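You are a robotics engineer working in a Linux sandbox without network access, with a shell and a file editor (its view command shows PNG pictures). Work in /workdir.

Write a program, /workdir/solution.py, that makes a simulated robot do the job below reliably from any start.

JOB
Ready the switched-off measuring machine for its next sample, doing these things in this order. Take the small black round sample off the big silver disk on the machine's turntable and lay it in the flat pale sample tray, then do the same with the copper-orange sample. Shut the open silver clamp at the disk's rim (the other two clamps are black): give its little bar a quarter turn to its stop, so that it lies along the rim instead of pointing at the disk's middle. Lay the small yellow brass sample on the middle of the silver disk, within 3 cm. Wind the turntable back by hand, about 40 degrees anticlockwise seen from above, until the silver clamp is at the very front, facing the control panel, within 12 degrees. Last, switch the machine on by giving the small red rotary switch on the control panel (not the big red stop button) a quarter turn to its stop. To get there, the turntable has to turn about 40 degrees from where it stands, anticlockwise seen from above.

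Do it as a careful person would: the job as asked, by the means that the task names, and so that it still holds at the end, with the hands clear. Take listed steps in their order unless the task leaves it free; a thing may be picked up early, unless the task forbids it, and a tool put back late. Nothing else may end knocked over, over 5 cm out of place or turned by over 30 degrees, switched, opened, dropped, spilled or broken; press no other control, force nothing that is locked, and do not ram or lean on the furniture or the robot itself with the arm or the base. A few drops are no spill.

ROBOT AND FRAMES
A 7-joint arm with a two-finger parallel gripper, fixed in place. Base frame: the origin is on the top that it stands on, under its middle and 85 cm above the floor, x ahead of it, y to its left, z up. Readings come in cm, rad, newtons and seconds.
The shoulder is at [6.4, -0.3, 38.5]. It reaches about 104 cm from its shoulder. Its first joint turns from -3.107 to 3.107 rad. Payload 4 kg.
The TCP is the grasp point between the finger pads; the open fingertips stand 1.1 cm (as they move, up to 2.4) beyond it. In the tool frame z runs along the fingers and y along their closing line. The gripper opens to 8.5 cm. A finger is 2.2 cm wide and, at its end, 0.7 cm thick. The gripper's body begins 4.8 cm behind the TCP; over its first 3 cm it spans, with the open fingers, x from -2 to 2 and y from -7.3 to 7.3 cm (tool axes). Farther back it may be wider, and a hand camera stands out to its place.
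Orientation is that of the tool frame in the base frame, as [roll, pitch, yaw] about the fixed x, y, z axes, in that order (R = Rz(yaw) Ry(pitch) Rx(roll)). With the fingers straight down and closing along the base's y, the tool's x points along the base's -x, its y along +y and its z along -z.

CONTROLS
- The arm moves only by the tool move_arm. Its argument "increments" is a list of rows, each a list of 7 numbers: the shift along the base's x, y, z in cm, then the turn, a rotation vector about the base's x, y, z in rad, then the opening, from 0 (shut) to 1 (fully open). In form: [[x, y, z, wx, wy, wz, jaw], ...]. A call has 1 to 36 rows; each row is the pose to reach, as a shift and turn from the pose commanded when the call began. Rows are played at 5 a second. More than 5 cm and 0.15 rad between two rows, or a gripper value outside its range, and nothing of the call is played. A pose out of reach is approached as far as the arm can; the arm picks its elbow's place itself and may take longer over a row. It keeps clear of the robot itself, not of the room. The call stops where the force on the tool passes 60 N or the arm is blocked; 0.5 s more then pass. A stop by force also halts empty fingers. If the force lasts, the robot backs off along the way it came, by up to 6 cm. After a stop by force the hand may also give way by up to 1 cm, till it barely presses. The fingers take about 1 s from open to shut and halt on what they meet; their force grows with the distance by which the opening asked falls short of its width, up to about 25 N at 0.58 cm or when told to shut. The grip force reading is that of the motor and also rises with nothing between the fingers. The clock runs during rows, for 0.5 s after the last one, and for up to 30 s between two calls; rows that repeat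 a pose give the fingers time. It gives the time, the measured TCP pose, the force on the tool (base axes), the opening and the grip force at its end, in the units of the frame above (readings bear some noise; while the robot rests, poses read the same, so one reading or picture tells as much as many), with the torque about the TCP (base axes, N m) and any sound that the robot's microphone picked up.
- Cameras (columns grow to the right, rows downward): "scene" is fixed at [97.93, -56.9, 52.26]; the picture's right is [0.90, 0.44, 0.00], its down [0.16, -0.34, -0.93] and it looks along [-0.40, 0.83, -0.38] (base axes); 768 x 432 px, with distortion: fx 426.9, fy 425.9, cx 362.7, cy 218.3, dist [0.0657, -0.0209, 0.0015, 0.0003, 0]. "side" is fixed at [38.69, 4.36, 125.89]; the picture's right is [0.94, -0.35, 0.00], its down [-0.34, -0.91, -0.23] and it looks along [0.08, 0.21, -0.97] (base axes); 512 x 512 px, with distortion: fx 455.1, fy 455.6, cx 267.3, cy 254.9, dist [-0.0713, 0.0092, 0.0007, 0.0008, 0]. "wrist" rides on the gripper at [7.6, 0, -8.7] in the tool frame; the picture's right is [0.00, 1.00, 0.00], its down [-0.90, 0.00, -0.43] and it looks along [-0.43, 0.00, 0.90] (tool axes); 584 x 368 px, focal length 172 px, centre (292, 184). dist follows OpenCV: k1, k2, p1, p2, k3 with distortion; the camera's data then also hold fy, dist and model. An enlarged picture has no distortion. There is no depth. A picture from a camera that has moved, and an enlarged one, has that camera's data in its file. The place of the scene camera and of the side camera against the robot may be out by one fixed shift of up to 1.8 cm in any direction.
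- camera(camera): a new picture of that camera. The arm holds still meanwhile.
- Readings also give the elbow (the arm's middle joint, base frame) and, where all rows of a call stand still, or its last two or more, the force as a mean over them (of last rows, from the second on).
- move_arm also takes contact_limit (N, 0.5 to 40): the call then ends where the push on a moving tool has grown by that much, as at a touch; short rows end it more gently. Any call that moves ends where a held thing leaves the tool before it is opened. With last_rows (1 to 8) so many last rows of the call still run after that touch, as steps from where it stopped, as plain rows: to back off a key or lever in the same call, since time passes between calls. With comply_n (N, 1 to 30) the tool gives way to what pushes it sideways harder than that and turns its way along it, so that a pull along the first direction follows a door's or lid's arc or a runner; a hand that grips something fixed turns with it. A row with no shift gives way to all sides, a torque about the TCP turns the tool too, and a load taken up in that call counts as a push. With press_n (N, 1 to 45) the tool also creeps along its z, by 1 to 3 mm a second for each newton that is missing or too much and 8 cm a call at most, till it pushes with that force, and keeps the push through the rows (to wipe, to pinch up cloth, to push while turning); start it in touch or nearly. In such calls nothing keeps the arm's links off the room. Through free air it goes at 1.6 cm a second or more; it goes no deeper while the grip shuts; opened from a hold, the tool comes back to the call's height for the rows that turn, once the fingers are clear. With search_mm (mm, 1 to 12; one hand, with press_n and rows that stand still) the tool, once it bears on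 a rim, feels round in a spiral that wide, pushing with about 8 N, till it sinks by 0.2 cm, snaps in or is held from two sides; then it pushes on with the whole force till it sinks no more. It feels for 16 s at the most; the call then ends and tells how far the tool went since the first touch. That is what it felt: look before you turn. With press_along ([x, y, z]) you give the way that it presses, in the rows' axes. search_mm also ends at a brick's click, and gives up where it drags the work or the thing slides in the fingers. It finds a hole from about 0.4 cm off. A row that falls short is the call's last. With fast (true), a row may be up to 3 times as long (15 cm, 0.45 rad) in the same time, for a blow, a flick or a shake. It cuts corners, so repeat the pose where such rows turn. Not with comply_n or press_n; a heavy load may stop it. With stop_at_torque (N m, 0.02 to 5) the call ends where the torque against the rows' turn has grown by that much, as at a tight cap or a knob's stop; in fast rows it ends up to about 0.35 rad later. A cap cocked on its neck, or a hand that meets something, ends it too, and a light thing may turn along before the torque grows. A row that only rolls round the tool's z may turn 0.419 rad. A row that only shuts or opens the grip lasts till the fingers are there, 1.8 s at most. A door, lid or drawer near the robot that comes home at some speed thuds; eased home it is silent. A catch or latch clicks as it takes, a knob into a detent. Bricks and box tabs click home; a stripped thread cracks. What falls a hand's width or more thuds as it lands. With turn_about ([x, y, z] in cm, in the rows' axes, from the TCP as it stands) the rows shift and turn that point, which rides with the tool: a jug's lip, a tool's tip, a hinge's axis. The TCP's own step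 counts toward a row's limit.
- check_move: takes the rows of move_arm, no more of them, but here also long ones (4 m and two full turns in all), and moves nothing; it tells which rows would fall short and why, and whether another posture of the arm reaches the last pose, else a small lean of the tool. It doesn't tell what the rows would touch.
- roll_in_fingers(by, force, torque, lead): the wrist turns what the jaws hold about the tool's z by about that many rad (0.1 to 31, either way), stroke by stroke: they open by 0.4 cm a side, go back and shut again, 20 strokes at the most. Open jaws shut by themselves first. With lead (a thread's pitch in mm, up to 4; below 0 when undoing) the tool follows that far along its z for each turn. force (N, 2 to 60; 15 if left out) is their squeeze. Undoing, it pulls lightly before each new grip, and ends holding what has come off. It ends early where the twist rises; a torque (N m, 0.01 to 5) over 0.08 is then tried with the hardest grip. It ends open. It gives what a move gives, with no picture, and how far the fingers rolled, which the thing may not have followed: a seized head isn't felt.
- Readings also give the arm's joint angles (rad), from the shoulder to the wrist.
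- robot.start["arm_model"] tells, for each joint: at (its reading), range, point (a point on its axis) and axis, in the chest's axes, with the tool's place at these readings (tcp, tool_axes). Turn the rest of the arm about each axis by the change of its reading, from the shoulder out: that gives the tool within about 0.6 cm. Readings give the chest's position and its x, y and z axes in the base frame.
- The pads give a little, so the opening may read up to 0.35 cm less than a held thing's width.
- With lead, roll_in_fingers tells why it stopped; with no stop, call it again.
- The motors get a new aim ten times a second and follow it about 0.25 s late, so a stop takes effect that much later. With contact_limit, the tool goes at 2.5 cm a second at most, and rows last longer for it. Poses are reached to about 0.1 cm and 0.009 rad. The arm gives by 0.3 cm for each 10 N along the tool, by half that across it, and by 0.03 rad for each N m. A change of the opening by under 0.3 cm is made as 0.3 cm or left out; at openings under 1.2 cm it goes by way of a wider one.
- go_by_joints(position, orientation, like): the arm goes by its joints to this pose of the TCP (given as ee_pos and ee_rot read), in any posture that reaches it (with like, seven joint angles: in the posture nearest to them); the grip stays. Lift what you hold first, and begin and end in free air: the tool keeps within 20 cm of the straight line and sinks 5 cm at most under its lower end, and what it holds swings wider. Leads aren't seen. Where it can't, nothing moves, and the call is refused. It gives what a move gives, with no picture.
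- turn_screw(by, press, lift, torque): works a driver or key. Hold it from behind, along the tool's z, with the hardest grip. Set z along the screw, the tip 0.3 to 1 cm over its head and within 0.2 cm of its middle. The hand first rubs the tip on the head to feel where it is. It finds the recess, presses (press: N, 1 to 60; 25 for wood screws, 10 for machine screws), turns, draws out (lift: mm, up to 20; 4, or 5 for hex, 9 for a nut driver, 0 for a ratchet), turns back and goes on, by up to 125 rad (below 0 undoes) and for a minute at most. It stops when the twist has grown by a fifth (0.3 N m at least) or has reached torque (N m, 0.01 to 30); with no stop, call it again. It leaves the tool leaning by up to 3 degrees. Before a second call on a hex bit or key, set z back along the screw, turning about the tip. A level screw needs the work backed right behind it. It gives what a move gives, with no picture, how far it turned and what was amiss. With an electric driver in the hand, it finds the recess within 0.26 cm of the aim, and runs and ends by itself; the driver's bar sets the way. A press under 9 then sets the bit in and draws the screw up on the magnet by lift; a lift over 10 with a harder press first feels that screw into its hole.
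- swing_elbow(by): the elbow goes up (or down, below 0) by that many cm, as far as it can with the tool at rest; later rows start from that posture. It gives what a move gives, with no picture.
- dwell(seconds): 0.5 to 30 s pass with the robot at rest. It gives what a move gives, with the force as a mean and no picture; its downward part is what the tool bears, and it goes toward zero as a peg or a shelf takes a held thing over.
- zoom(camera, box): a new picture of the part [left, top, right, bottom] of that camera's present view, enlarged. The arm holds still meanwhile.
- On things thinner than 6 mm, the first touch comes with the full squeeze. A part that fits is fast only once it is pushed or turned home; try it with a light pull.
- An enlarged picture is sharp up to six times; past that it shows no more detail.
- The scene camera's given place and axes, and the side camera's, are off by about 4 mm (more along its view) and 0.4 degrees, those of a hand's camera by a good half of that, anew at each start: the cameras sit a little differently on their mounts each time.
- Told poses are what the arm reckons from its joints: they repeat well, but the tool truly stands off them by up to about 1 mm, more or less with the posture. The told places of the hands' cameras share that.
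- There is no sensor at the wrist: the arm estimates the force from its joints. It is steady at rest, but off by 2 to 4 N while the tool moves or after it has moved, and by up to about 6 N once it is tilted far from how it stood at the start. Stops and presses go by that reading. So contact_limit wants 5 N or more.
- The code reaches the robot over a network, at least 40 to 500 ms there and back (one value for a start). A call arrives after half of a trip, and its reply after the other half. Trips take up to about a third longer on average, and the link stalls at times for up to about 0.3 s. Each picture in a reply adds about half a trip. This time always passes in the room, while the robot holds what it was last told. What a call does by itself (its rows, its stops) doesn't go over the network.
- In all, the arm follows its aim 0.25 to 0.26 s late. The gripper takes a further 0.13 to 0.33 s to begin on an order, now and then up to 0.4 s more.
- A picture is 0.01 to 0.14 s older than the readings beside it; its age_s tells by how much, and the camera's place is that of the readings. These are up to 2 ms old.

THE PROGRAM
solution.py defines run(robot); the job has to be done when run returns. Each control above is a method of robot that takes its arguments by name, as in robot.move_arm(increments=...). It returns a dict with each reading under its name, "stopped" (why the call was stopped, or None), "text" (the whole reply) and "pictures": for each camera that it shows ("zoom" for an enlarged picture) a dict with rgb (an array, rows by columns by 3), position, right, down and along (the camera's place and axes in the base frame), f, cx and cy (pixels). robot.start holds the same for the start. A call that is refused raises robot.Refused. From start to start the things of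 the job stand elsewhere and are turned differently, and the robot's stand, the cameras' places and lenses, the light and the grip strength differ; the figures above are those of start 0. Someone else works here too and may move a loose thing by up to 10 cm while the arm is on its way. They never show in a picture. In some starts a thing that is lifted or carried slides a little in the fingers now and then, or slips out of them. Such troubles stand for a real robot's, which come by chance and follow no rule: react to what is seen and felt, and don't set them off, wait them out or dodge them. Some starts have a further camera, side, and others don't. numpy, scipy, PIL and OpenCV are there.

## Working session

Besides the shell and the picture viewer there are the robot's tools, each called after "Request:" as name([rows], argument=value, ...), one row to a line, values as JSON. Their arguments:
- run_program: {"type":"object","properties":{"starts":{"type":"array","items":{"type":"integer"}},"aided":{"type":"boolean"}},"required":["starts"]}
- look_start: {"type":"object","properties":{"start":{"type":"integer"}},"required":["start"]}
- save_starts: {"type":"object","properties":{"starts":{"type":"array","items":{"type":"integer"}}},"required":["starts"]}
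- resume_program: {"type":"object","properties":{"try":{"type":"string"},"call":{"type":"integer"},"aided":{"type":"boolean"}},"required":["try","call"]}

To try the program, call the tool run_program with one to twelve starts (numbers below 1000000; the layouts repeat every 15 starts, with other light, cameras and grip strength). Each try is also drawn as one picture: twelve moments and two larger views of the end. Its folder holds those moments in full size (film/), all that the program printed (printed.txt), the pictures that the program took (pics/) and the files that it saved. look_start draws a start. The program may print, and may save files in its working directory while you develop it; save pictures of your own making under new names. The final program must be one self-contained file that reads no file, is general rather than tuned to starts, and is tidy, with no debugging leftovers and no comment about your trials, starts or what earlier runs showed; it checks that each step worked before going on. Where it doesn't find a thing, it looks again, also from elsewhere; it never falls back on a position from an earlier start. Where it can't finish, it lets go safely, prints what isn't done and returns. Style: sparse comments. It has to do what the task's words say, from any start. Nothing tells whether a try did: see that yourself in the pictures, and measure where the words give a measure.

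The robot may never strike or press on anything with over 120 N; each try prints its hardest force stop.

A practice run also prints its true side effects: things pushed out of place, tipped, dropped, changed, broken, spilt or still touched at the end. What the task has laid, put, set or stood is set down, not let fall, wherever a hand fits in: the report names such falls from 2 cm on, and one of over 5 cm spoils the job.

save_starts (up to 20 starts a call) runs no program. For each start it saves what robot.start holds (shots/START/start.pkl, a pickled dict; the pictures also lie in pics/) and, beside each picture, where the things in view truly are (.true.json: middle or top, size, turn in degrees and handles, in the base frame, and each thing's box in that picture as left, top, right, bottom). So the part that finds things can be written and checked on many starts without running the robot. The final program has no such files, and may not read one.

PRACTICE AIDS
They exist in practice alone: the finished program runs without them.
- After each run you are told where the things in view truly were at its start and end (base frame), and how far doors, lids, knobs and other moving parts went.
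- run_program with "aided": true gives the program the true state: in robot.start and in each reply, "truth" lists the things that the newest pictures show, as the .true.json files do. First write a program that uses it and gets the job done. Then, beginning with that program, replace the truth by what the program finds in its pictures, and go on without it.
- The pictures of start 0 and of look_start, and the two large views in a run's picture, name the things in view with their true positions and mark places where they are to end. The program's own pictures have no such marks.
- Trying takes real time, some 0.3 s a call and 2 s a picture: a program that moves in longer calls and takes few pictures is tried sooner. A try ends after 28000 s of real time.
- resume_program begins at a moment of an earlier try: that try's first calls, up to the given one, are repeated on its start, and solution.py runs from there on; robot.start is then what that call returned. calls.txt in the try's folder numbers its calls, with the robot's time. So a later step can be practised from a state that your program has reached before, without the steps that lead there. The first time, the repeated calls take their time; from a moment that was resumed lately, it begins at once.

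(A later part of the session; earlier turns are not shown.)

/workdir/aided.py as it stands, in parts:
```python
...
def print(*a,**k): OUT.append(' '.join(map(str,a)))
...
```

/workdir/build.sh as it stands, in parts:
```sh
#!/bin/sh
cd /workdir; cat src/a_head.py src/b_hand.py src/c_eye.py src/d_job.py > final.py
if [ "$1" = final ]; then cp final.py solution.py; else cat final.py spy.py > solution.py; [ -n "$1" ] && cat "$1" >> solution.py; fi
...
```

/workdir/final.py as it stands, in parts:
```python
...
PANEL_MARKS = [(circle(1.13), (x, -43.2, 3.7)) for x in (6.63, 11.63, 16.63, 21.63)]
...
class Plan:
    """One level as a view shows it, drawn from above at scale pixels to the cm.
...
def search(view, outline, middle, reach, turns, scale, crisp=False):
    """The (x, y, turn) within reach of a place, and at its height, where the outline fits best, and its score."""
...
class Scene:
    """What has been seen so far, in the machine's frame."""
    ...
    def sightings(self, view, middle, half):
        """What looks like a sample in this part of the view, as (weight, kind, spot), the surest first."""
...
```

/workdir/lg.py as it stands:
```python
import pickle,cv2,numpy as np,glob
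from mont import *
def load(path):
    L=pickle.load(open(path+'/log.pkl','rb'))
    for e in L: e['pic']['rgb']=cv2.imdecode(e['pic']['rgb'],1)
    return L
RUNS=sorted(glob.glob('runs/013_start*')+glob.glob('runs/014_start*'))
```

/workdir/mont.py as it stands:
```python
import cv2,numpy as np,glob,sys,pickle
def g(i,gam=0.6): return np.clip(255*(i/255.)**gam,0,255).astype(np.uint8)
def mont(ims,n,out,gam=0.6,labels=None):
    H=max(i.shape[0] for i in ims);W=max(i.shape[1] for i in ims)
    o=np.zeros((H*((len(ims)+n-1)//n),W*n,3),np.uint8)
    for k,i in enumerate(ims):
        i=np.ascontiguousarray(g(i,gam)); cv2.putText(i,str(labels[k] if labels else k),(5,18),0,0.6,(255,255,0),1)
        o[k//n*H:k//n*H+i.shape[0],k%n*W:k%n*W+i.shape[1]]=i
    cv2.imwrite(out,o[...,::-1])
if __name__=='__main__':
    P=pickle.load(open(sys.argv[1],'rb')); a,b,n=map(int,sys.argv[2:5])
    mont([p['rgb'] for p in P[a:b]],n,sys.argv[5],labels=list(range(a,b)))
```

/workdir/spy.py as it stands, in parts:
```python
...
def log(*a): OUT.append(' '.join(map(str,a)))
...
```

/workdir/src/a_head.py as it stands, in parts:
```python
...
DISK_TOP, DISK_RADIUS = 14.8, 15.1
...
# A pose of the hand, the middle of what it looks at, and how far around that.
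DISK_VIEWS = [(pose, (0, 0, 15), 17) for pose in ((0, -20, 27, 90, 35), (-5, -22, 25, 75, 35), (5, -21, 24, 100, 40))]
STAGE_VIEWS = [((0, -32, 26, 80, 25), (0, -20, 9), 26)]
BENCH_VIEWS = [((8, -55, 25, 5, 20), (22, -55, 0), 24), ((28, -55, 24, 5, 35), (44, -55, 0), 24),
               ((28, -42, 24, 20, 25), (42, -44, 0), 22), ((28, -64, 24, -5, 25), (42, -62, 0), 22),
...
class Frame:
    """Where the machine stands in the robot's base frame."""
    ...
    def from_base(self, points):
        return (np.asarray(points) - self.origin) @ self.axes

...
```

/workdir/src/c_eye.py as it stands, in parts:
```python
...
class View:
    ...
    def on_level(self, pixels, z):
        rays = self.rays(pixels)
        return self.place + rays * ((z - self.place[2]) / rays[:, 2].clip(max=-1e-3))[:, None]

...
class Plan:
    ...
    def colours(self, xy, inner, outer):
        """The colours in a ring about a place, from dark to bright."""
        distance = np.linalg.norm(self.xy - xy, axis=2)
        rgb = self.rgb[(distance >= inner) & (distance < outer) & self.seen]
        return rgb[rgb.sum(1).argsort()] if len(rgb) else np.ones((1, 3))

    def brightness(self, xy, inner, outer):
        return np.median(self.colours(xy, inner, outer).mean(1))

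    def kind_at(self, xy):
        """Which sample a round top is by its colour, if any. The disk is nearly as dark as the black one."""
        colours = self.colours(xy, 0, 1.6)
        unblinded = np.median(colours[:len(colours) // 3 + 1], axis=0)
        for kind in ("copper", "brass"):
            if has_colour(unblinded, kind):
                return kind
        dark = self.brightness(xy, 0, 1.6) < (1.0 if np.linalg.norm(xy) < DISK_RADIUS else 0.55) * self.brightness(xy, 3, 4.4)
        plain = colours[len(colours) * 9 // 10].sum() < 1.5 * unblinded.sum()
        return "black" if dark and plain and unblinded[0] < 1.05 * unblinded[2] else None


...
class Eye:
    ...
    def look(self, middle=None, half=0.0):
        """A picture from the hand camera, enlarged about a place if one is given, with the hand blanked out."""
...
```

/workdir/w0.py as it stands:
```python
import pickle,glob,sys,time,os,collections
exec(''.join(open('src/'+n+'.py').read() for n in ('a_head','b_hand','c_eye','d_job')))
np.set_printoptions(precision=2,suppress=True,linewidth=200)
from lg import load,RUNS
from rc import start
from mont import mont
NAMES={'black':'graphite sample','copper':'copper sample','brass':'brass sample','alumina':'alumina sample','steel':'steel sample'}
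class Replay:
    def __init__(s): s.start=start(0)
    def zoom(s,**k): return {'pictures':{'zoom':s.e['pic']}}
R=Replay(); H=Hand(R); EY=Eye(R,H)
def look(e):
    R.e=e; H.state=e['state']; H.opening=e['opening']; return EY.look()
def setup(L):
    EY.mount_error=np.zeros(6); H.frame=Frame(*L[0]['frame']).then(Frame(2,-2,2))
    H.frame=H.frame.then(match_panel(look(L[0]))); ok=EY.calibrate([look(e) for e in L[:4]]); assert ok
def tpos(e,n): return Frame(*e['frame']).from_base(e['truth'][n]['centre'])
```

```bash
cd /workdir && python3 - <<'EOF'
p='src/c_eye.py'; s=open(p).read()
def rep(a,b):
    global s
    assert s.count(a)==1,(s.count(a),a)
    s=s.replace(a,b)
rep('''    def kind_at(self, xy):
''','''    def roughness(self, xy, radius):
        """How far the brightness about a place departs from an even slope, as a share of it."""
        inside = (np.linalg.norm(self.xy - xy, axis=2) < radius) & self.seen
        values, terms = self.rgb[inside].mean(1), np.insert(self.xy[inside] - xy, 2, 1, axis=1)
        return np.std(values - terms @ np.linalg.lstsq(terms, values, rcond=None)[0]) / values.mean()

    def kind_at(self, xy):
''')
rep('''        dark = self.brightness(xy, 0, 1.6) < (1.0 if np.linalg.norm(xy) < DISK_RADIUS else 0.55) * self.brightness(xy, 3, 4.4)
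        plain = colours[len(colours) * 9 // 10].sum() < 1.5 * unblinded.sum()
        return "black" if dark and plain and unblinded[0] < 1.05 * unblinded[2] else None
''','''        darkness = 1.0 if np.linalg.norm(xy) < DISK_RADIUS else 0.55
        dark = self.brightness(xy, 0, 1.6) < darkness * self.brightness(xy, 3, 4.4)
        return "black" if dark and unblinded[0] < 1.05 * unblinded[2] and self.roughness(xy, 1.5) < 0.11 else None
''')
open(p,'w').write(s)
p='src/a_head.py'; s=open(p).read()
rep('''DISK_VIEWS = [(pose, (0, 0, 15), 17) for pose in ((0, -20, 27, 90, 35), (-5, -22, 25, 75, 35), (5, -21, 24, 100, 40))]
''','''DISK_VIEWS = [(pose, (0, 0, 15), 17) for pose in
              ((0, -20, 27, 90, 35), (5, -21, 24, 100, 45), (-5, -21, 24, 75, 48), (0, -15, 22, 90, 52))]
''')
open(p,'w').write(s)
EOF
cat > w17.py <<'EOF'
from w0 import *
from multiprocessing import Pool
def dec(e):
    p=dict(e['pic']); p['rgb']=cv2.imdecode(p['rgb'],1); return dict(e,pic=p)
def one(f):
    L=pickle.load(open(f,'rb')); out=[]; n=0
    for e in L:
        pose=Frame(*e['frame']).from_base(e['state']['ee_pos'])
        if e['tag'] in('find_sample','survey'):
            e=dec(e); H.frame=Frame(*e['frame']); EY.mount_error=e['err']; v=look(e); sc=Scene(); T=e['truth']
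            sc.tray=Frame(*tpos(e,'sample tray')[:2],T['sample tray']['yaw']-e['frame'][2]); sc.strangers=[sc.tray.from_base([*tpos(e,n)[:2],.25]) for n in ('alumina sample','steel sample') if n in T]
            mid=v.on_level(v.middle*0+[292,184],15 if pose[1]>-33 else 0)[0]
            if pose[1]>-33: mid=np.array([0,-10,15.])
            else: mid[1]=min(mid[1],-31)
            for w,k,sp in sc.sightings(v,mid,28):
                n+=1; miss=np.linalg.norm(sp[:2]-tpos(e,NAMES[k])[:2])
                if miss>.8 and w>0.1: out.append('%s #%d %s %s w %.2f miss %.1f from %s'%(f[5:16],e['n'],k,sp,w,miss,pose))
    return out,n
with Pool(2) as Pl:
    tot=0
    for o,n in Pl.imap(one,sorted(glob.glob('runs/01[789]*/log.pkl')+glob.glob('runs/020*/log.pkl'))):
        tot+=n
        for l in o: print(l)
    print(tot)
EOF
time python3 w17.py; for d in runs/01[6789]* runs/02[01]*; do echo $(basename $d) $(grep -h '^frame' $d/log.txt | cut -d s -f1); done
```

```text
020_start51 #81 copper [ 40.65 -54.17   0.  ] w 0.43 miss 1.0 from [ 28.86 -54.88  12.81]
020_start51 #84 copper [ 40.75 -54.3    0.  ] w 0.53 miss 1.0 from [ 31.62 -61.62  12.81]
321
016_start17 frame [42. 59.86 -0.11] [-0.06 0.12 0.1 0.14 0.06 -0.07]
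016_start22 frame [36.75 59.81 -0.03] [-0.17 -0.02 -0.57 0.04 -0.01 -0.01]
017_start30 frame [41.65 60.03 0.07] [0.18 0.12 0.02 0.07 0.03 0.01]
017_start31 frame [41.86 60.23 -0.09] [ 0.02 0.11 0.18 0.12 0.07 -0.15]
017_start32 frame [42.01 59.95 -0.14] [-0.02 -0.04 0.19 -0.02 0.08 -0.01]
017_start33 frame [42.02 59.97 -0.11] [ 0.09 0.02 0.09 -0.04 0.15 -0.14]
017_start34 frame [42.12 60.13 -0.15] [ 0.18 -0.28 -0.17 -0.09 0.24 -0.14]
017_start35 frame [41.77 60.16 0.08] [-0.15 0.16 0.12 -0.02 0.01 -0.22]
017_start36 frame [36.67 60.06 0.14] [ 0.06 -0.1 0.44 0.03 -0.07 -0.11]
017_start37 frame [36.91 60.05 -0.21] [-0.06 -0.03 -0.54 -0.09 -0.09 0. ]
018_start38 frame [41.8 59.89 -0.07] [ 0.01 0.18 0.65 0.18 0.14 -0.16]
018_start39 frame [37.21 60.1 -0.27] [-0.05 0.09 0.34 -0. -0.02 -0.14]
018_start40 frame [36.7 60.18 0.01] [-0.24 0.16 -0.38 0.1 -0.11 -0.21]
018_start41 frame [36.75 60.1 -0.06] [ 0.03 0.01 0.03 -0.02 0.14 0.05]
018_start42 frame [37.04 60.03 -0.09] [-0.1 0.19 0.52 -0.07 -0.11 0.15]
018_start43 frame [ 60.09 -37.01 -90.07] [-0.04 0.01 0.23 0.08 -0.1 -0.09]
018_start44 frame [ 72. 13.05 -44.89] [ 0.02 0.18 0.05 0.27 -0.17 0.04]
019_start45 frame [41.72 60. 0.02] [-0.09 -0.06 0.78 -0.02 0.01 -0.02]
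019_start46 frame [42.02 59.94 -0.06] [ 0.07 -0.24 0.23 0.06 0.04 -0.06]
019_start47 frame [41.72 59.93 0.1 ] [ 0.09 0.04 -0.73 -0.08 0.14 0.01]
019_start48 frame [41.71 60. 0.05] [ 0.09 -0.07 0.14 0.11 0.05 -0.02]
020_start49 frame [41.76 60.03 0.02] [ 0.08 -0.13 0.15 0.1 -0.02 -0.09]
020_start50 frame [42.7 60.01 -0.54] [ 0.08 -0.07 -0.27 -0.13 0.01 0.08]
020_start51 frame [36.7 60. -0.02] [-0.09 -0.01 0.14 0.01 -0.14 -0.05]
020_start56 frame [36.95 60.17 -0.1 ] [-0.09 0.19 0.07 0.06 -0.04 0.1 ]
021_start48 frame [41.72 60. 0.02] [0.09 0.03 0.17 0.24 0.05 0.01]
021_start52 frame [36.88 60.09 -0.05] [-0.15 0.02 -0.36 0.11 -0.04 0.01]
021_start53 frame [41.96 59.92 -0.16] [ 0.16 0.07 -0.58 -0.12 -0.05 -0.02]
021_start56 frame [36.89 60.13 -0.04] [-0.03 0.21 0.05 0.02 -0.1 0.05]
021_start58 frame [ 60.14 -36.75 -89.93] [-0.04 -0.02 -0.29 0.12 0.17 0.1 ]
021_start59 frame [ 72.1 12.74 -45.01] [ 0.25 -0.01 0.2 -0.1 -0. -0.02]
real	1m20.465s
user	2m31.569s
sys	0m5.363s
```

```bash
cd /workdir && sed -n '/TEST DROP/,$p' runs/020_start51/log.txt | sed -n 22,58p | cut -c1-190; cat > w18.py <<'EOF'
from w0 import *
def dec(e):
    p=dict(e['pic']); p['rgb']=cv2.imdecode(p['rgb'],1); return dict(e,pic=p)
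for run in ('020_start50','018_start39'):
    L=pickle.load(open('runs/%s/log.pkl'%run,'rb')); L=[dec(e) for e in L if e['tag']=='locate']
    H.frame=Frame(41.85 if '50' in run else 36.85,60,0); EY.mount_error=np.zeros(6); ims=[]
    for e in L[1:]:
        v=look(e); print(run,e['frame'],[ (search(v,o,m,1.2,[0],14)[0][:2]-m[:2]).round(2).tolist()+[round(search(v,o,m,1.2,[0],14)[1],2)] for o,m in PANEL_MARKS])
        ims.append(e['pic']['rgb'])
    if '50' in run:
        v=look(L[1]); P=Plan(v,np.array([-29.3,-32.2,0]),5,3.1,30); ims=[cv2.resize(i,(584,368)) for i in ims]; ims.append(cv2.resize(np.uint8(P.rgb[::-1].clip(0,255)),(368,368))); mont(ims,3,'/tmp/a.png')
EOF
python3 w18.py | sed 's/np.float64//g'
```

```text
    round [ -3.56 -11.17  14.8 ] 0.72
    round [ -3.52 -11.2   14.8 ] 0.72
 pick copper -> True #70 t=151.2 (5.2s)
  match_tray -> [ 52.44 -56.79 123.16] #74 t=160.2 (0.5s)
 find_tray -> None #74 t=160.2 (0.9s)
 plan_pinch -> [ 45.63 -53.5    2.68   4.88  50.13] #74 t=160.2 (0.2s)
   STOP 76 move_arm TEST DROP [ 40.86 -53.93   8.03] 0.0 167.3
 set_down copper -> None #77 t=170.1 (3.3s)
  sightings -> ((2.07,black,[ 50.76 -55.64   0.25]),(0.53,copper,[ 40.7  -54.23   0.  ])) #81 t=181.8 (0.3s)
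  sightings -> ((2.13,black,[ 50.77 -55.62   0.25]),(0.54,copper,[ 40.74 -54.33   0.  ])) #84 t=188.5 (0.3s)
 find_sample copper [ 40.72 -53.91   0.  ] -> [ 40.74 -54.33   0.  ] #84 t=188.5 (6.5s)
  plan_pinch -> None #84 t=188.5 (0.2s)
  plan_pinch -> [ 40.88 -54.26   2.45  29.54  10.  ] #84 t=188.5 (0.5s)
    round [ 41.41 -53.9    0.  ] 0.67
    round [ 41.37 -53.96   0.  ] 0.65
 pick copper -> True #92 t=204.0 (6.3s)
  match_tray -> [ 52.51 -56.67 122.84] #94 t=206.2 (0.5s)
 find_tray -> None #94 t=206.2 (1.0s)
 plan_pinch -> [ 47.27 -51.99   2.88 -24.02  20.03] #94 t=206.2 (0.1s)
  tray_has_moved -> False #97 t=212.6 (0.6s)
   STOP 98 move_arm stopped in row 17: the force on the tool changed by as much as was asked; the commanded po [ 47.31 -51.98   3.42] 3.97 216.9
 set_down copper -> None #100 t=220.8 (5.7s)
  sightings -> ((2.04,black,[ 50.78 -55.54   0.25]),(1.79,copper,[ 47.5  -52.17   0.25])) #103 t=224.5 (0.3s)
 find_sample copper [ 47.07 -51.87   0.25] -> [ 47.5  -52.17   0.25] #103 t=224.5 (1.8s)
   match_tray -> [ 52.52 -56.7  122.63] #104 t=224.5 (0.5s)
  find_tray -> None #104 t=224.5 (1.0s)
 lies_in_tray copper -> True #104 t=224.5 (1.0s)
transfer copper -> None #104 t=224.5 (40.3s)
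find_clamp -> ([-10.98 -12.04],90.12) #107 t=234.6 (3.3s)
twist -> None #114 t=253.5 (6.6s)
find_clamp -> ([-11.01 -12.01],-0.43) #116 t=257.4 (1.7s)
  sightings -> ((2.13,brass,[ 15.83 -59.45   0.  ])) #120 t=266.0 (0.3s)
 find_sample brass [ 15.92 -59.5    0.  ] -> [ 15.83 -59.45   0.  ] #120 t=266.0 (3.1s)
  plan_pinch -> [ 15.4  -59.97   2.55  50.7   42.  ] #120 t=266.0 (0.2s)
    round [ 15.82 -59.42   0.  ] 0.86
    round [ 15.85 -59.44   0.  ] 0.87
 pick brass -> True #127 t=279.5 (4.4s)
020_start50 ((42.47173548207068), (60.042786560492914), (-0.5105731833254438)) [[0.26, -0.01, (0.91)], [0.13, -0.05, (0.71)], [0.2, -0.1, (0.68)], [0.24, -0.17, (0.77)], [0.24, -0.19, (0.57)], [0.74, 0.2, (0.79)]]
020_start50 ((42.47173548207068), (60.042786560492914), (-0.5105731833254438)) [[0.41, -0.12, (0.79)], [0.37, -0.13, (0.72)], [0.31, -0.2, (0.72)], [0.28, -0.23, (0.84)], [0.33, -0.35, (0.56)], [-0.36, -1.14, (0.0)]]
020_start50 ((42.47173548207068), (60.042786560492914), (-0.5105731833254438)) [[0.47, -0.04, (0.83)], [0.4, -0.07, (0.88)], [0.31, -0.09, (0.91)], [0.26, -0.11, (0.89)], [0.34, -0.17, (0.58)], [-0.36, -1.14, (0.0)]]
020_start50 ((42.47173548207068), (60.042786560492914), (-0.5105731833254438)) [[0.46, -0.07, (0.81)], [0.39, -0.04, (0.63)], [0.35, -0.12, (0.75)], [0.38, -0.1, (0.88)], [0.4, -0.13, (0.61)], [-0.36, -1.14, (0.0)]]
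018_start39 ((37.45733976752185), (60.181993809547976), (-0.3686604814417791)) [[0.26, 0.07, (0.98)], [0.25, 0.07, (0.69)], [0.3, 0.04, (0.75)], [0.57, -0.0, (0.78)], [0.54, 0.06, (0.56)], [0.0, 0.52, (0.97)]]
018_start39 ((37.45733976752185), (60.181993809547976), (-0.3686604814417791)) [[0.1, 0.23, (0.78)], [0.22, 0.23, (0.69)], [0.35, 0.17, (0.73)], [0.47, 0.18, (0.83)], [0.41, 0.2, (0.6)], [-0.36, -1.14, (0.0)]]
018_start39 ((37.45733976752185), (60.181993809547976), (-0.3686604814417791)) [[0.15, 0.0, (0.7)], [0.27, -0.0, (0.63)], [0.35, -0.04, (0.83)], [0.49, -0.04, (0.82)], [0.45, 0.04, (0.59)], [-0.36, -1.14, (0.0)]]
018_start39 ((37.45733976752185), (60.181993809547976), (-0.3686604814417791)) [[0.26, 0.14, (0.71)], [0.32, 0.15, (0.63)], [0.34, -0.01, (0.69)], [0.46, 0.08, (0.86)], [0.42, 0.13, (0.64)], [-0.36, -1.14, (0.0)]]
```

View /tmp/a.png

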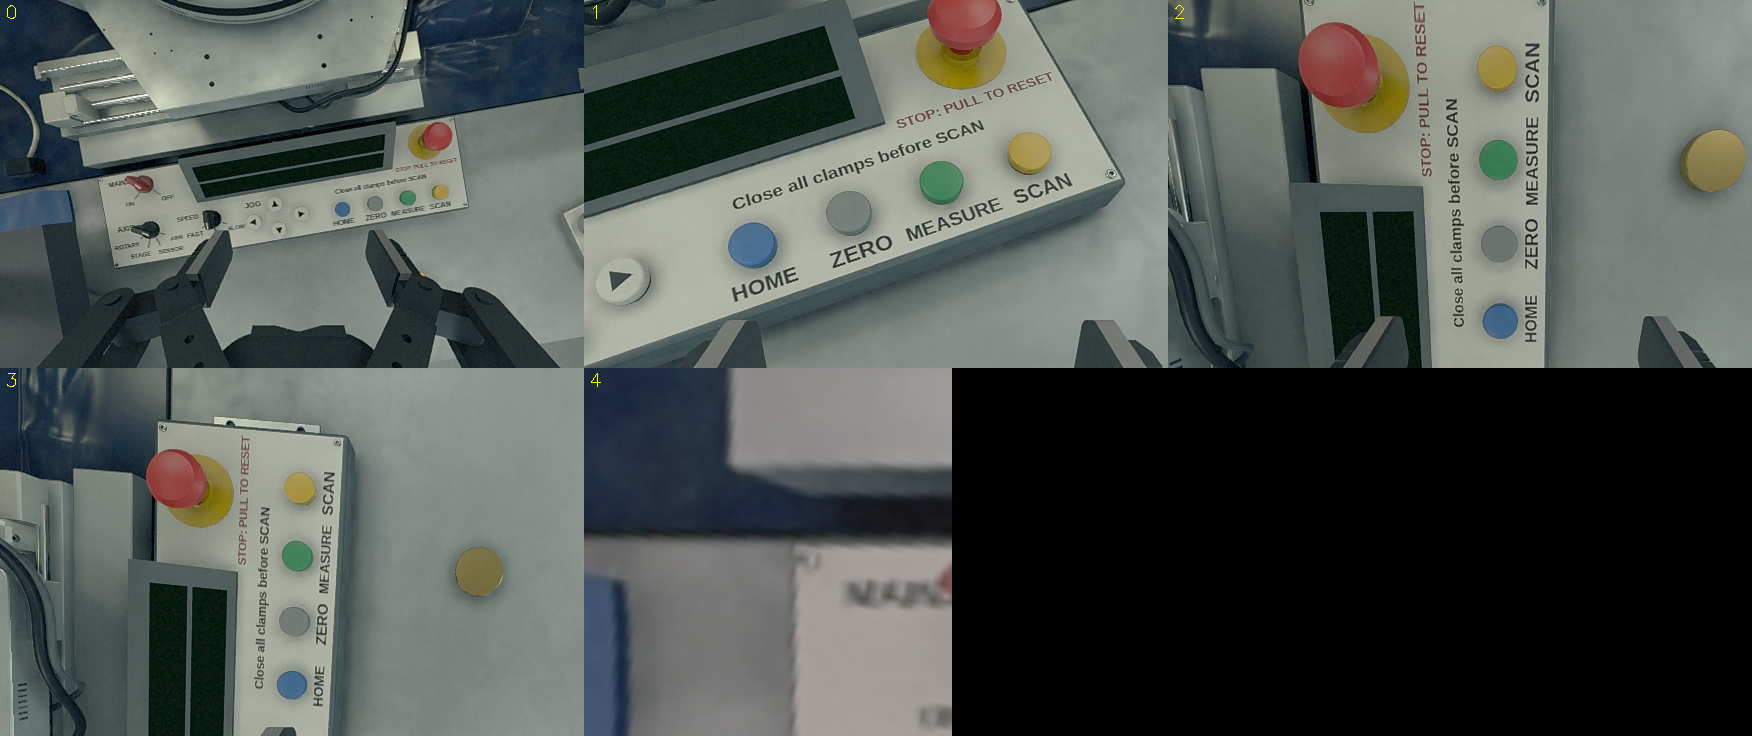

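```bash
cd /workdir && cat build.sh && wc -l src/*.py && cat src/a_head.py src/b_hand.py
```

```text
#!/bin/sh
cd /workdir; cat src/a_head.py src/b_hand.py src/c_eye.py src/d_job.py > final.py
if [ "$1" = final ]; then cp final.py solution.py; else cat final.py spy.py > solution.py; [ -n "$1" ] && cat "$1" >> solution.py; fi
python3 -m py_compile solution.py
  225 src/a_head.py
  160 src/b_hand.py
  304 src/c_eye.py
  451 src/d_job.py
 1140 total
"""Readies the measuring machine for its next sample.

Lengths are in cm and angles in degrees. Work is done in the machine's frame: the origin is under
the turntable's middle at bench height, x runs along the control panel and y away from it.
A pose is (x, y, z, heading, tilt): the fingers lean by tilt from straight down towards heading,
and their closing line stays level.
"""
import contextlib
import copy
import itertools

import cv2
import numpy as np
from scipy import ndimage
from scipy.optimize import least_squares, minimize
from scipy.spatial.transform import Rotation

FULL_OPEN, FOLDED_SPAN = 8.52, 24.5
CAMERA_MOUNT = np.array([7.6, 0, -8.7])
SAMPLE_RADIUS = 2.0
THICKNESS = {"black": 1.4, "copper": 1.0, "brass": 1.2}
DISK_TOP, DISK_RADIUS = 14.8, 15.1
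TRAY_HALF, TRAY_FLOOR, TRAY_RIM = np.array([10.0, 6.75]), 0.25, 0.9
RING_TOP, RING_RADIUS, STAGE_TOP, PANEL_TOP = 13.1, 19.4, 9.1, 3.0
CLAMP_RADIUS, BAR_TOP, LUG_WIDTH = 16.15, 15.5, 2.3
CLAMP_SPACING = (0, 123.5, 240.5)
SWITCH, BLADE_TOP, SWITCH_ON = np.array([-22.3, -34.3]), 5.3, 45.0
FRONT = -90.0
HIT = 100.0  # the cost of a route that touches something
ROUND, SURELY_ROUND = 0.33, 0.57  # scores of a sample's outline

COLOURS = {"red": (356, 16, 0.42), "yellow": (44, 16, 0.35), "green": (145, 28, 0.25), "blue": (217, 22, 0.28),
           "copper": (18, 10, 0.4), "brass": (45, 15, 0.4)}  # hue, its spread, least saturation
COLOURED_CONTROLS = [("blue", (6.6, -43.2, 3.6)), ("green", (16.6, -43.2, 3.6)), ("yellow", (21.6, -43.2, 3.6)),
                     ("red", (21.0, -35.3, 5.8)), ("red", (-22.3, -34.3, 4.2))]

GRASP_OPENING, NARROW_OPENING = 5.8, 5.0
TILTS_FOR_TRAY, TILTS_FOR_DISK = (50, 42, 60), (42, 34, 50, 60)
ANY_TILT = (50, 54, 58, 62, 66, 46, 42, 34, 22, 10)
EXITS = [(2.5, 6, 6), (1.3, 9, 3), (0.6, 9, 1.5), (0.6, 14, 2), (0.6, 17, 1)]  # straight up, then back and up
GATE = (0, -22, 22, 70, 35)

# A pose of the hand, the middle of what it looks at, and how far around that.
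DISK_VIEWS = [(pose, (0, 0, 15), 17) for pose in
              ((0, -20, 27, 90, 35), (5, -21, 24, 100, 45), (-5, -21, 24, 75, 48), (0, -15, 22, 90, 52))]
STAGE_VIEWS = [((0, -32, 26, 80, 25), (0, -20, 9), 26)]
BENCH_VIEWS = [((8, -55, 25, 5, 20), (22, -55, 0), 24), ((28, -55, 24, 5, 35), (44, -55, 0), 24),
               ((28, -42, 24, 20, 25), (42, -44, 0), 22), ((28, -64, 24, -5, 25), (42, -62, 0), 22),
               ((0, -54, 26, 70, 25), (0, -50, 0), 30)]
PANEL_VIEWS = [((0, -44, 22, 80, 25), (0, -39, 3), 28), ((12, -53, 13, 70, 45), (14, -41, 3), 11),
               ((9, -45, 14, 0, 15), (14, -41, 3), 11), ((8, -55, 25, 5, 20), (16, -43, 3), 14)]


def box(x0, x1, y0, y1, z0, z1, berth=1.0):
    """An obstacle: middle, half sizes, corner radius, turn, heights, and the room it is given."""
    return [(x0 + x1) / 2, (y0 + y1) / 2, (x1 - x0) / 2, (y1 - y0) / 2, 0, 0, z0, z1, berth]


def post(xy, radius, z0, z1, berth=0.4):
    return [xy[0], xy[1], 0, 0, radius, 0, z0, z1, berth]


WORKPLACE = [
    box(-99, 99, -72, -31, -9, 0, 0.1),                # bench
    box(-29.5, 26.5, -46.4, -31.5, 0, PANEL_TOP, 0.4),  # control panel
    box(-8.1, 1.7, -45.9, -39.4, 0, 3.8, 0.4),         # its keys
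    box(5.4, 22.9, -44.4, -42, 0, 3.8, 0.4),
    box(-15, 15.5, -38.7, -32, 0, 5.6),                # display
    post((21.3, -35.3), 2.5, 0, 7.2, 1.0),             # stop button
    post((-22.6, -41.3), 1.5, 0, 5.4),                 # dials
    post((-13.0, -41.3), 1.5, 0, 5.4),
    post(SWITCH, 1.5, 0, BLADE_TOP),
    box(-36, 22, -25, 25, 0, STAGE_TOP, 0.1),          # stage
    box(-33, -19, -13, 9, 0, 13),                      # belt pulleys
    post((0, 0), RING_RADIUS, 0, RING_TOP, 0.1),
    post((0, 0), DISK_RADIUS, 0, DISK_TOP, 0.1),
    box(-15.2, -8.9, -3.8, 2.5, 25.1, 31),             # probe
    box(-9, -7.8, -1.6, -0.8, 25.7, 27.8, 0.6),
    post((-12.3, -0.2), 3.3, 30, 47, 1.0),
    box(-26, -15, -1.5, 12, 26.8, 43),                 # its bracket
    box(-42, -22, 7, 16, 26.8, 50),
    box(-42, -11, 2, 14, 46, 85),                      # its carriage
    box(-13, -4.5, 0.5, 8, 38.5, 62, 0.6),             # its leads
    box(8.4, 12, -2.7, 5, 23.8, 35),                   # sensor head
    box(11.3, 32, -4.4, 15, 23.9, 42),
    box(5, 13, -3.2, 4, 34.5, 43, 0.6),                # its leads
    box(7, 36, 0.5, 15, 42, 85),                       # its carriage
    box(-60, 70, 13, 40, 40, 62),                      # gantry
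    box(-70, -38, -20, 8, 0, 52),                      # air hoses
    box(52.5, 66, -40, -31.5, 0, 28),                  # spray bottle
    post((80, -53), 15.5, 0, 8, 1.0),                  # spare disk
]


class Failure(Exception):
    """A step can't be finished."""


def unit(angle):
    angle = np.radians(angle)
    return np.stack([np.cos(angle), np.sin(angle)], -1)


def bearing(vector):
    return np.degrees(np.arctan2(vector[..., 1], vector[..., 0]))


def wrap(angle, period=360):
    return (angle + period / 2) % period - period / 2


def about_z(angle):
    return Rotation.from_euler("z", angle, degrees=True).as_matrix()


def tool_axes(pose):
    """The tool's x, y and z as columns, for one pose or many."""
    pose = np.asarray(pose, float)
    ch, sh = np.moveaxis(unit(pose[..., 3]), -1, 0)
    ct, st = np.moveaxis(unit(pose[..., 4]), -1, 0)
    return np.stack([np.stack([ch * ct, sh, ch * st], -1),
                     np.stack([sh * ct, -ch, sh * st], -1),
                     np.stack([st, 0 * st, -ct], -1)], -2)


def fingertip(width):
    """How far the fingertips stand beyond the TCP at this opening."""
    return np.sqrt(5.715 ** 2 - (width / 2 - 0.6) ** 2) - 3.3


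def pinch_pose(xy, z, heading, tilt, width):
    """The pose that brings the lowest edge of the fingertips to this place."""
    pose = np.array([*xy, z, heading, tilt], float)
    pose[:3] -= tool_axes(pose) @ [-1.1 * np.clip(tilt / 20, -1, 1), 0, fingertip(width)]
    return pose


def shifted(pose, back=0.0, up=0.0):
    return pose + [*(-back * unit(pose[3])), up, 0, 0]


def hand_spheres(width):
    """The hand as spheres (x, y, z, radius) in the tool frame."""
    half, tip = width / 2, fingertip(width)
    spheres = [(0, 0, z, 3.9) for z in (-12.5, -15, -18, -21, -24)] + [(0, 0, -27, 4.6), (0, 0, -31, 5.6)]
    spheres += [(8.3, 0, -10.2, 2.0), (5.6, 0, -11.6, 1.0)]
    for side in (-1, 1):
        spheres += [(0, 2.2 * side, -7, 2.3), (0, 1.2 * side, -10.5, 3.2)]
        spheres += [(6.2, y * side, -15.5, 1.9) for y in (1, 3.2)]
        spheres += [(-4.6, 0.8 * side, z, 1.2) for z in (-9.1, -11.3)]
        knuckle, joint = np.array([5.2 + 0.13 * width, -8.4]), np.array([half + 2.1, tip - 4.9])
        for x in (-1, 1):
            spheres += [(1.05 * x, y * side, z, 1.0) for y, z in np.linspace(knuckle, joint, 4)]
            spheres += [(0.75 * x, (half + 0.35) * side, tip - z, 0.35) for z in (0.35, 1.0)]
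            spheres += [(0.5 * x, (half + 0.7) * side, tip - z, 0.65) for z in (1.2, 2.4, 3.6)]
    return np.array(spheres)


def gaps(points, obstacles):
    """Distances from points (..., 3) to each obstacle (last axis)."""
    x, y, half_x, half_y, radius, turn, z0, z1, _ = np.asarray(obstacles, np.float32).T
    points = points.astype(np.float32)
    cos, sin = unit(turn).T
    dx, dy, z = points[..., :1] - x, points[..., 1:2] - y, points[..., 2:]
    a, b = np.abs(dx * cos + dy * sin) - half_x, np.abs(dy * cos - dx * sin) - half_y

    def corner(u, v):
        return np.sqrt(np.maximum(u, 0) ** 2 + np.maximum(v, 0) ** 2) + np.minimum(np.maximum(u, v), 0)

    return corner(corner(a, b) - radius, np.maximum(z0 - z, z - z1))


class Frame:
    """Where the machine stands in the robot's base frame."""

    def __init__(self, x=0.0, y=0.0, yaw=0.0):
        self.place = (x, y, yaw)
        self.origin, self.axes = np.array([x, y, 0.0]), about_z(yaw)

    def from_base(self, points):
        return (np.asarray(points) - self.origin) @ self.axes

    def to_base(self, points):
        return np.asarray(points) @ self.axes.T + self.origin

    def then(self, inner):
        return Frame(*self.to_base(inner.origin)[:2], self.place[2] + inner.place[2])


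class Chain:
    """The arm's kinematics in the base frame, for many postures at once."""

    def __init__(self, start):
        model, chest = start["arm_model"], np.array(start["chest position"])
        self.rest, self.limits = np.array(model["at"]), np.array(model["range"]).T
        self.points, self.tcp = model["point"] + chest, model["tcp"] + chest
        self.axes, self.tool = np.array(model["axis"]), np.array(model["tool_axes"]).T
        links = np.linalg.norm(np.diff([*self.points[1::2], self.tcp], axis=0), axis=1)
        self.reach, self.hand_length = links[0] + links[1], links[2]

    def forward(self, joints):
        turn, shift = np.tile(np.eye(3), (len(joints), 1, 1)), np.zeros((len(joints), 3))
        points, axes = [], []
        for point, axis, angle in zip(self.points, self.axes, (joints - self.rest).T):
            points.append(turn @ point + shift)
            axes.append(turn @ axis)
            turn = turn @ Rotation.from_rotvec(angle[:, None] * axis).as_matrix()
            shift = points[-1] - turn @ point
        return turn @ self.tcp + shift, turn @ self.tool, np.stack(points, 1), np.stack(axes, 1)

    def follow(self, joints, places, turns, rounds=2):
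        """Moves the joints as little as possible towards the poses, as the arm's controller does."""
        for left in range(rounds, -1, -1):
            tcp, tool, points, axes = self.forward(joints)
            twist = Rotation.from_matrix(turns @ tool.transpose(0, 2, 1)).as_rotvec()
            error = np.hstack([(places - tcp) / 100, twist])
            if not left:
                return joints, points, np.abs(error).max(1)
            jacobian = np.concatenate([np.cross(axes, tcp[:, None] - points) / 100, axes], 2)
            normal = jacobian.transpose(0, 2, 1) @ jacobian + 1e-4 * np.eye(6)
            step = (jacobian @ np.linalg.solve(normal, error[..., None]))[..., 0]
            joints = np.clip(joints + step / np.maximum(1, np.abs(step).max(1, keepdims=True) / 0.4), *self.limits)

    def room(self, joints):
        return np.minimum(joints - self.limits[0], self.limits[1] - joints).min(1)


def along(routes, step=2.5, turn=7.0):
    """Poses at short steps along routes (..., waypoints, 5), without the first."""
    legs = []
    for a, b in itertools.pairwise(np.moveaxis(np.asarray(routes, float), -2, 0)):
        change = b - a
        size = max(np.linalg.norm(change[..., :3], axis=-1).max() / step,
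                   np.linalg.norm(change[..., 3:], axis=-1).max() / turn)
        if size > 0 or not legs:
            legs.append(np.linspace(a, b, int(size) + 2)[1:])
    return np.concatenate(legs)


def crowding(points, radii, obstacles):
    """A cost for spheres (..., n, 3) coming near the obstacles; it passes HIT where they touch."""
    clearance = (gaps(points, obstacles) - radii[:, None].astype(np.float32)).min(-2)
    berth = np.array(obstacles)[:, -1]
    return (np.exp(-clearance.clip(0) / berth) + HIT * (clearance < 0) * (1 - clearance)).sum(-1)


def hand_crowding(poses, width, obstacles, loaded=False):
    spheres = hand_spheres(width)
    axes = tool_axes(poses)
    points, radii = poses[..., None, :3] + spheres[:, :3] @ np.swapaxes(axes, -1, -2), spheres[:, 3]
    if loaded:
        middle = poses[..., :3] + axes @ [-1.1, 0, fingertip(2 * SAMPLE_RADIUS)]
        rim = np.column_stack([(SAMPLE_RADIUS - 0.4) * unit(np.arange(0, 360, 36)), np.full(10, 0.45)])
        points, radii = np.concatenate([points, middle[..., None, :] + rim], -2), np.append(radii, [0.4] * 10)
    return crowding(points, radii, obstacles)


class Hand:
    """Moves the arm in the machine's frame, rehearsing routes against the obstacles first."""

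    def __init__(self, robot):
        self.robot, self.state = robot, robot.start
        self.chain, self.frame = Chain(robot.start), Frame()
        self.opening = FULL_OPEN

    @property
    def width(self):
        return self.state["grip_width"]

    @property
    def loaded(self):
        return self.opening == 0 and self.width > 0.6

    @property
    def joints(self):
        return np.array(self.state["joint angles"])

    @property
    def turn(self):
        return Rotation.from_euler("xyz", self.state["ee_rot"]).as_matrix()

    @property
    def pose(self):
        place, axes = self.frame.from_base(self.state["ee_pos"]), self.frame.axes.T @ self.turn
        roughly = self.outward(place) + np.degrees(self.joints[6]) / 2
        heading = roughly + wrap(bearing(axes[:, 1]) + 90 - roughly)
        return np.array([*place, heading, np.degrees(np.arctan2(axes[:2, 2] @ unit(heading), -axes[2, 2]))])

    def outward(self, place):
        """The heading that points from the shoulder to this place."""
        return bearing(np.asarray(place)[..., :2] - self.frame.from_base(self.chain.points[0])[:2])

    def in_base(self, poses):
        return self.frame.to_base(poses[..., :3]), self.frame.axes @ tool_axes(poses)

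    def move(self, *route, step=4.0, turn=7.5, rest=0, aim=None, **options):
        """Goes straight through the poses; tells why it was stopped, if it was.

        An arm that pushes lags behind the pose it was last given, which then has to be passed as aim.
        """
        poses = along([self.pose if aim is None else aim, *route], step, turn)
        poses = np.vstack([poses, np.tile(poses[-1], (rest, 1))])
        for part in np.array_split(poses, -(-len(poses) // 36)):
            here, facing = (self.state["ee_pos"], self.turn) if aim is None else self.in_base(aim)
            places, turns = self.in_base(part)
            rows = np.column_stack([places - here, Rotation.from_matrix(turns @ facing.T).as_rotvec(),
                                    np.full(len(part), self.opening / FULL_OPEN)])
            self.state = self.robot.move_arm(increments=rows.tolist(), **options)
            if stopped := self.state["stopped"]:
                if self.loaded and abs(self.width - 2 * SAMPLE_RADIUS) > 0.2:
                    self.grip(0)  # shows whether anything is still between the fingers
                return stopped
        return None

    def grip(self, opening):
        self.opening = opening
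        self.state = self.robot.move_arm(increments=[[0, 0, 0, 0, 0, 0, opening / FULL_OPEN]] * 3)
        return self.width

    def arm_cost(self, routes, obstacles):
        """What the routes cost the arm: nearness to obstacles and to joint limits, and poses out of reach."""
        joints, cost = np.tile(self.joints, (len(routes), 1)), np.zeros(len(routes))
        share = np.linspace(0, 1, 7)[:, None]
        for poses in along(routes, 4.0, 9.0):
            joints, points, error = self.chain.follow(joints, *self.in_base(poses), rounds=3)
            elbow, wrist = points[:, None, 3], points[:, None, 5]
            forearm = self.frame.from_base(elbow + share * (wrist - elbow))
            strain = np.exp(-self.chain.room(joints) / 0.12) + np.exp((0.3 - np.abs(joints[:, 3])) / 0.12)
            strain += np.exp((30 - elbow[:, 0, 2]) / 10) + HIT * (error > 0.01)
            cost = np.maximum(cost, crowding(forearm, np.full(7, 5.5), obstacles) + strain)
        return cost

    def wrist(self, poses):
        return poses[..., :3] - self.chain.hand_length * tool_axes(poses)[..., 2]

    def choose(self, routes, obstacles, width, loaded, bias):
        """The best of the routes, which all begin at the present pose, or None if none is free."""
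        routes = np.asarray(routes, float)
        span = np.linalg.norm(self.frame.to_base(self.wrist(routes[:, -1])) - self.chain.points[1], axis=1)
        strain = np.maximum(span - self.chain.reach + 2, (FOLDED_SPAN - span) / 2 + 1)
        cost = bias + np.exp(strain.clip(max=9)) + hand_crowding(routes[:, -1], width, obstacles, loaded)
        short = np.argsort(cost)[:150]
        crowded = np.array([hand_crowding(poses, width, obstacles, loaded) for poses in along(routes[short], 2.0)])
        at_first = hand_crowding(routes[0, 0], width, obstacles, loaded)
        crowded = np.maximum(crowded - at_first * (at_first > HIT), 0)
        cost = cost[short] + crowded.max(0) + crowded.mean(0) + self.arm_cost(routes[short], obstacles)
        return routes[short[cost.argmin()]] if cost.min() < HIT else None

    def travel(self, goals, obstacles):
        """Goes by a free route to one of the poses, the first for choice; tells whether it got there."""
        here, routes, costs = self.pose, [], []
        for rank, goal in enumerate(np.reshape(goals, (-1, 5)).astype(float)):
            for back, up, away, above in itertools.product((0, 6, 14), (0, 4, 10), (0, 8), (0, 8)):
                routes.append([here, shifted(here, back, up), shifted(goal, away, above), goal])
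                costs.append(0.1 * rank + 0.01 * (back + up + away + above))
        route = self.choose(routes, obstacles, self.width, self.loaded, np.array(costs))
        return route is not None and not self.move(*route[1:], rest=1)

    def swing_to(self, pose):
        """Goes to the pose by the joints, ending with the elbow up; tells whether that was possible."""
        joints = self.upright(np.asarray(pose, float))
        place, turn = self.in_base(np.asarray(pose, float))
        try:
            self.state = self.robot.go_by_joints(position=place.tolist(), like=joints.tolist(),
                                                 orientation=Rotation.from_matrix(turn).as_euler("xyz").tolist())
        except self.robot.Refused:
            return False
        return not self.state["stopped"]

    def upright(self, pose):
        """The joint angles for the pose with the elbow up and the forearm least twisted."""
        outward = self.outward(self.wrist(pose))
        joints = np.radians([[wrap(outward + self.frame.place[2]), 35, 0, 100, 0, 45 - pose[4], pose[3] - outward]])
        for _ in range(20):
            joints[:, 2] /= 2
            if abs(joints[0, 4]) > 1.9:
                joints[:, 4:] = wrap(joints[:, 4:] * [1, -1, 1] + [np.pi, 0, np.pi], 2 * np.pi)
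            joints = self.chain.follow(joints, *self.in_base(pose[None]))[0]
        return joints[0]

    def untwist(self, slack=0.5):
        """Undoes the drift of the elbow and the wrist that straight moves leave."""
        drift = np.abs(self.upright(self.pose) - self.joints)
        if (drift[2] > slack or drift.max() > 3 * slack) and not self.swing_to(self.pose):
            self.state = self.robot.swing_elbow(by=20)
```

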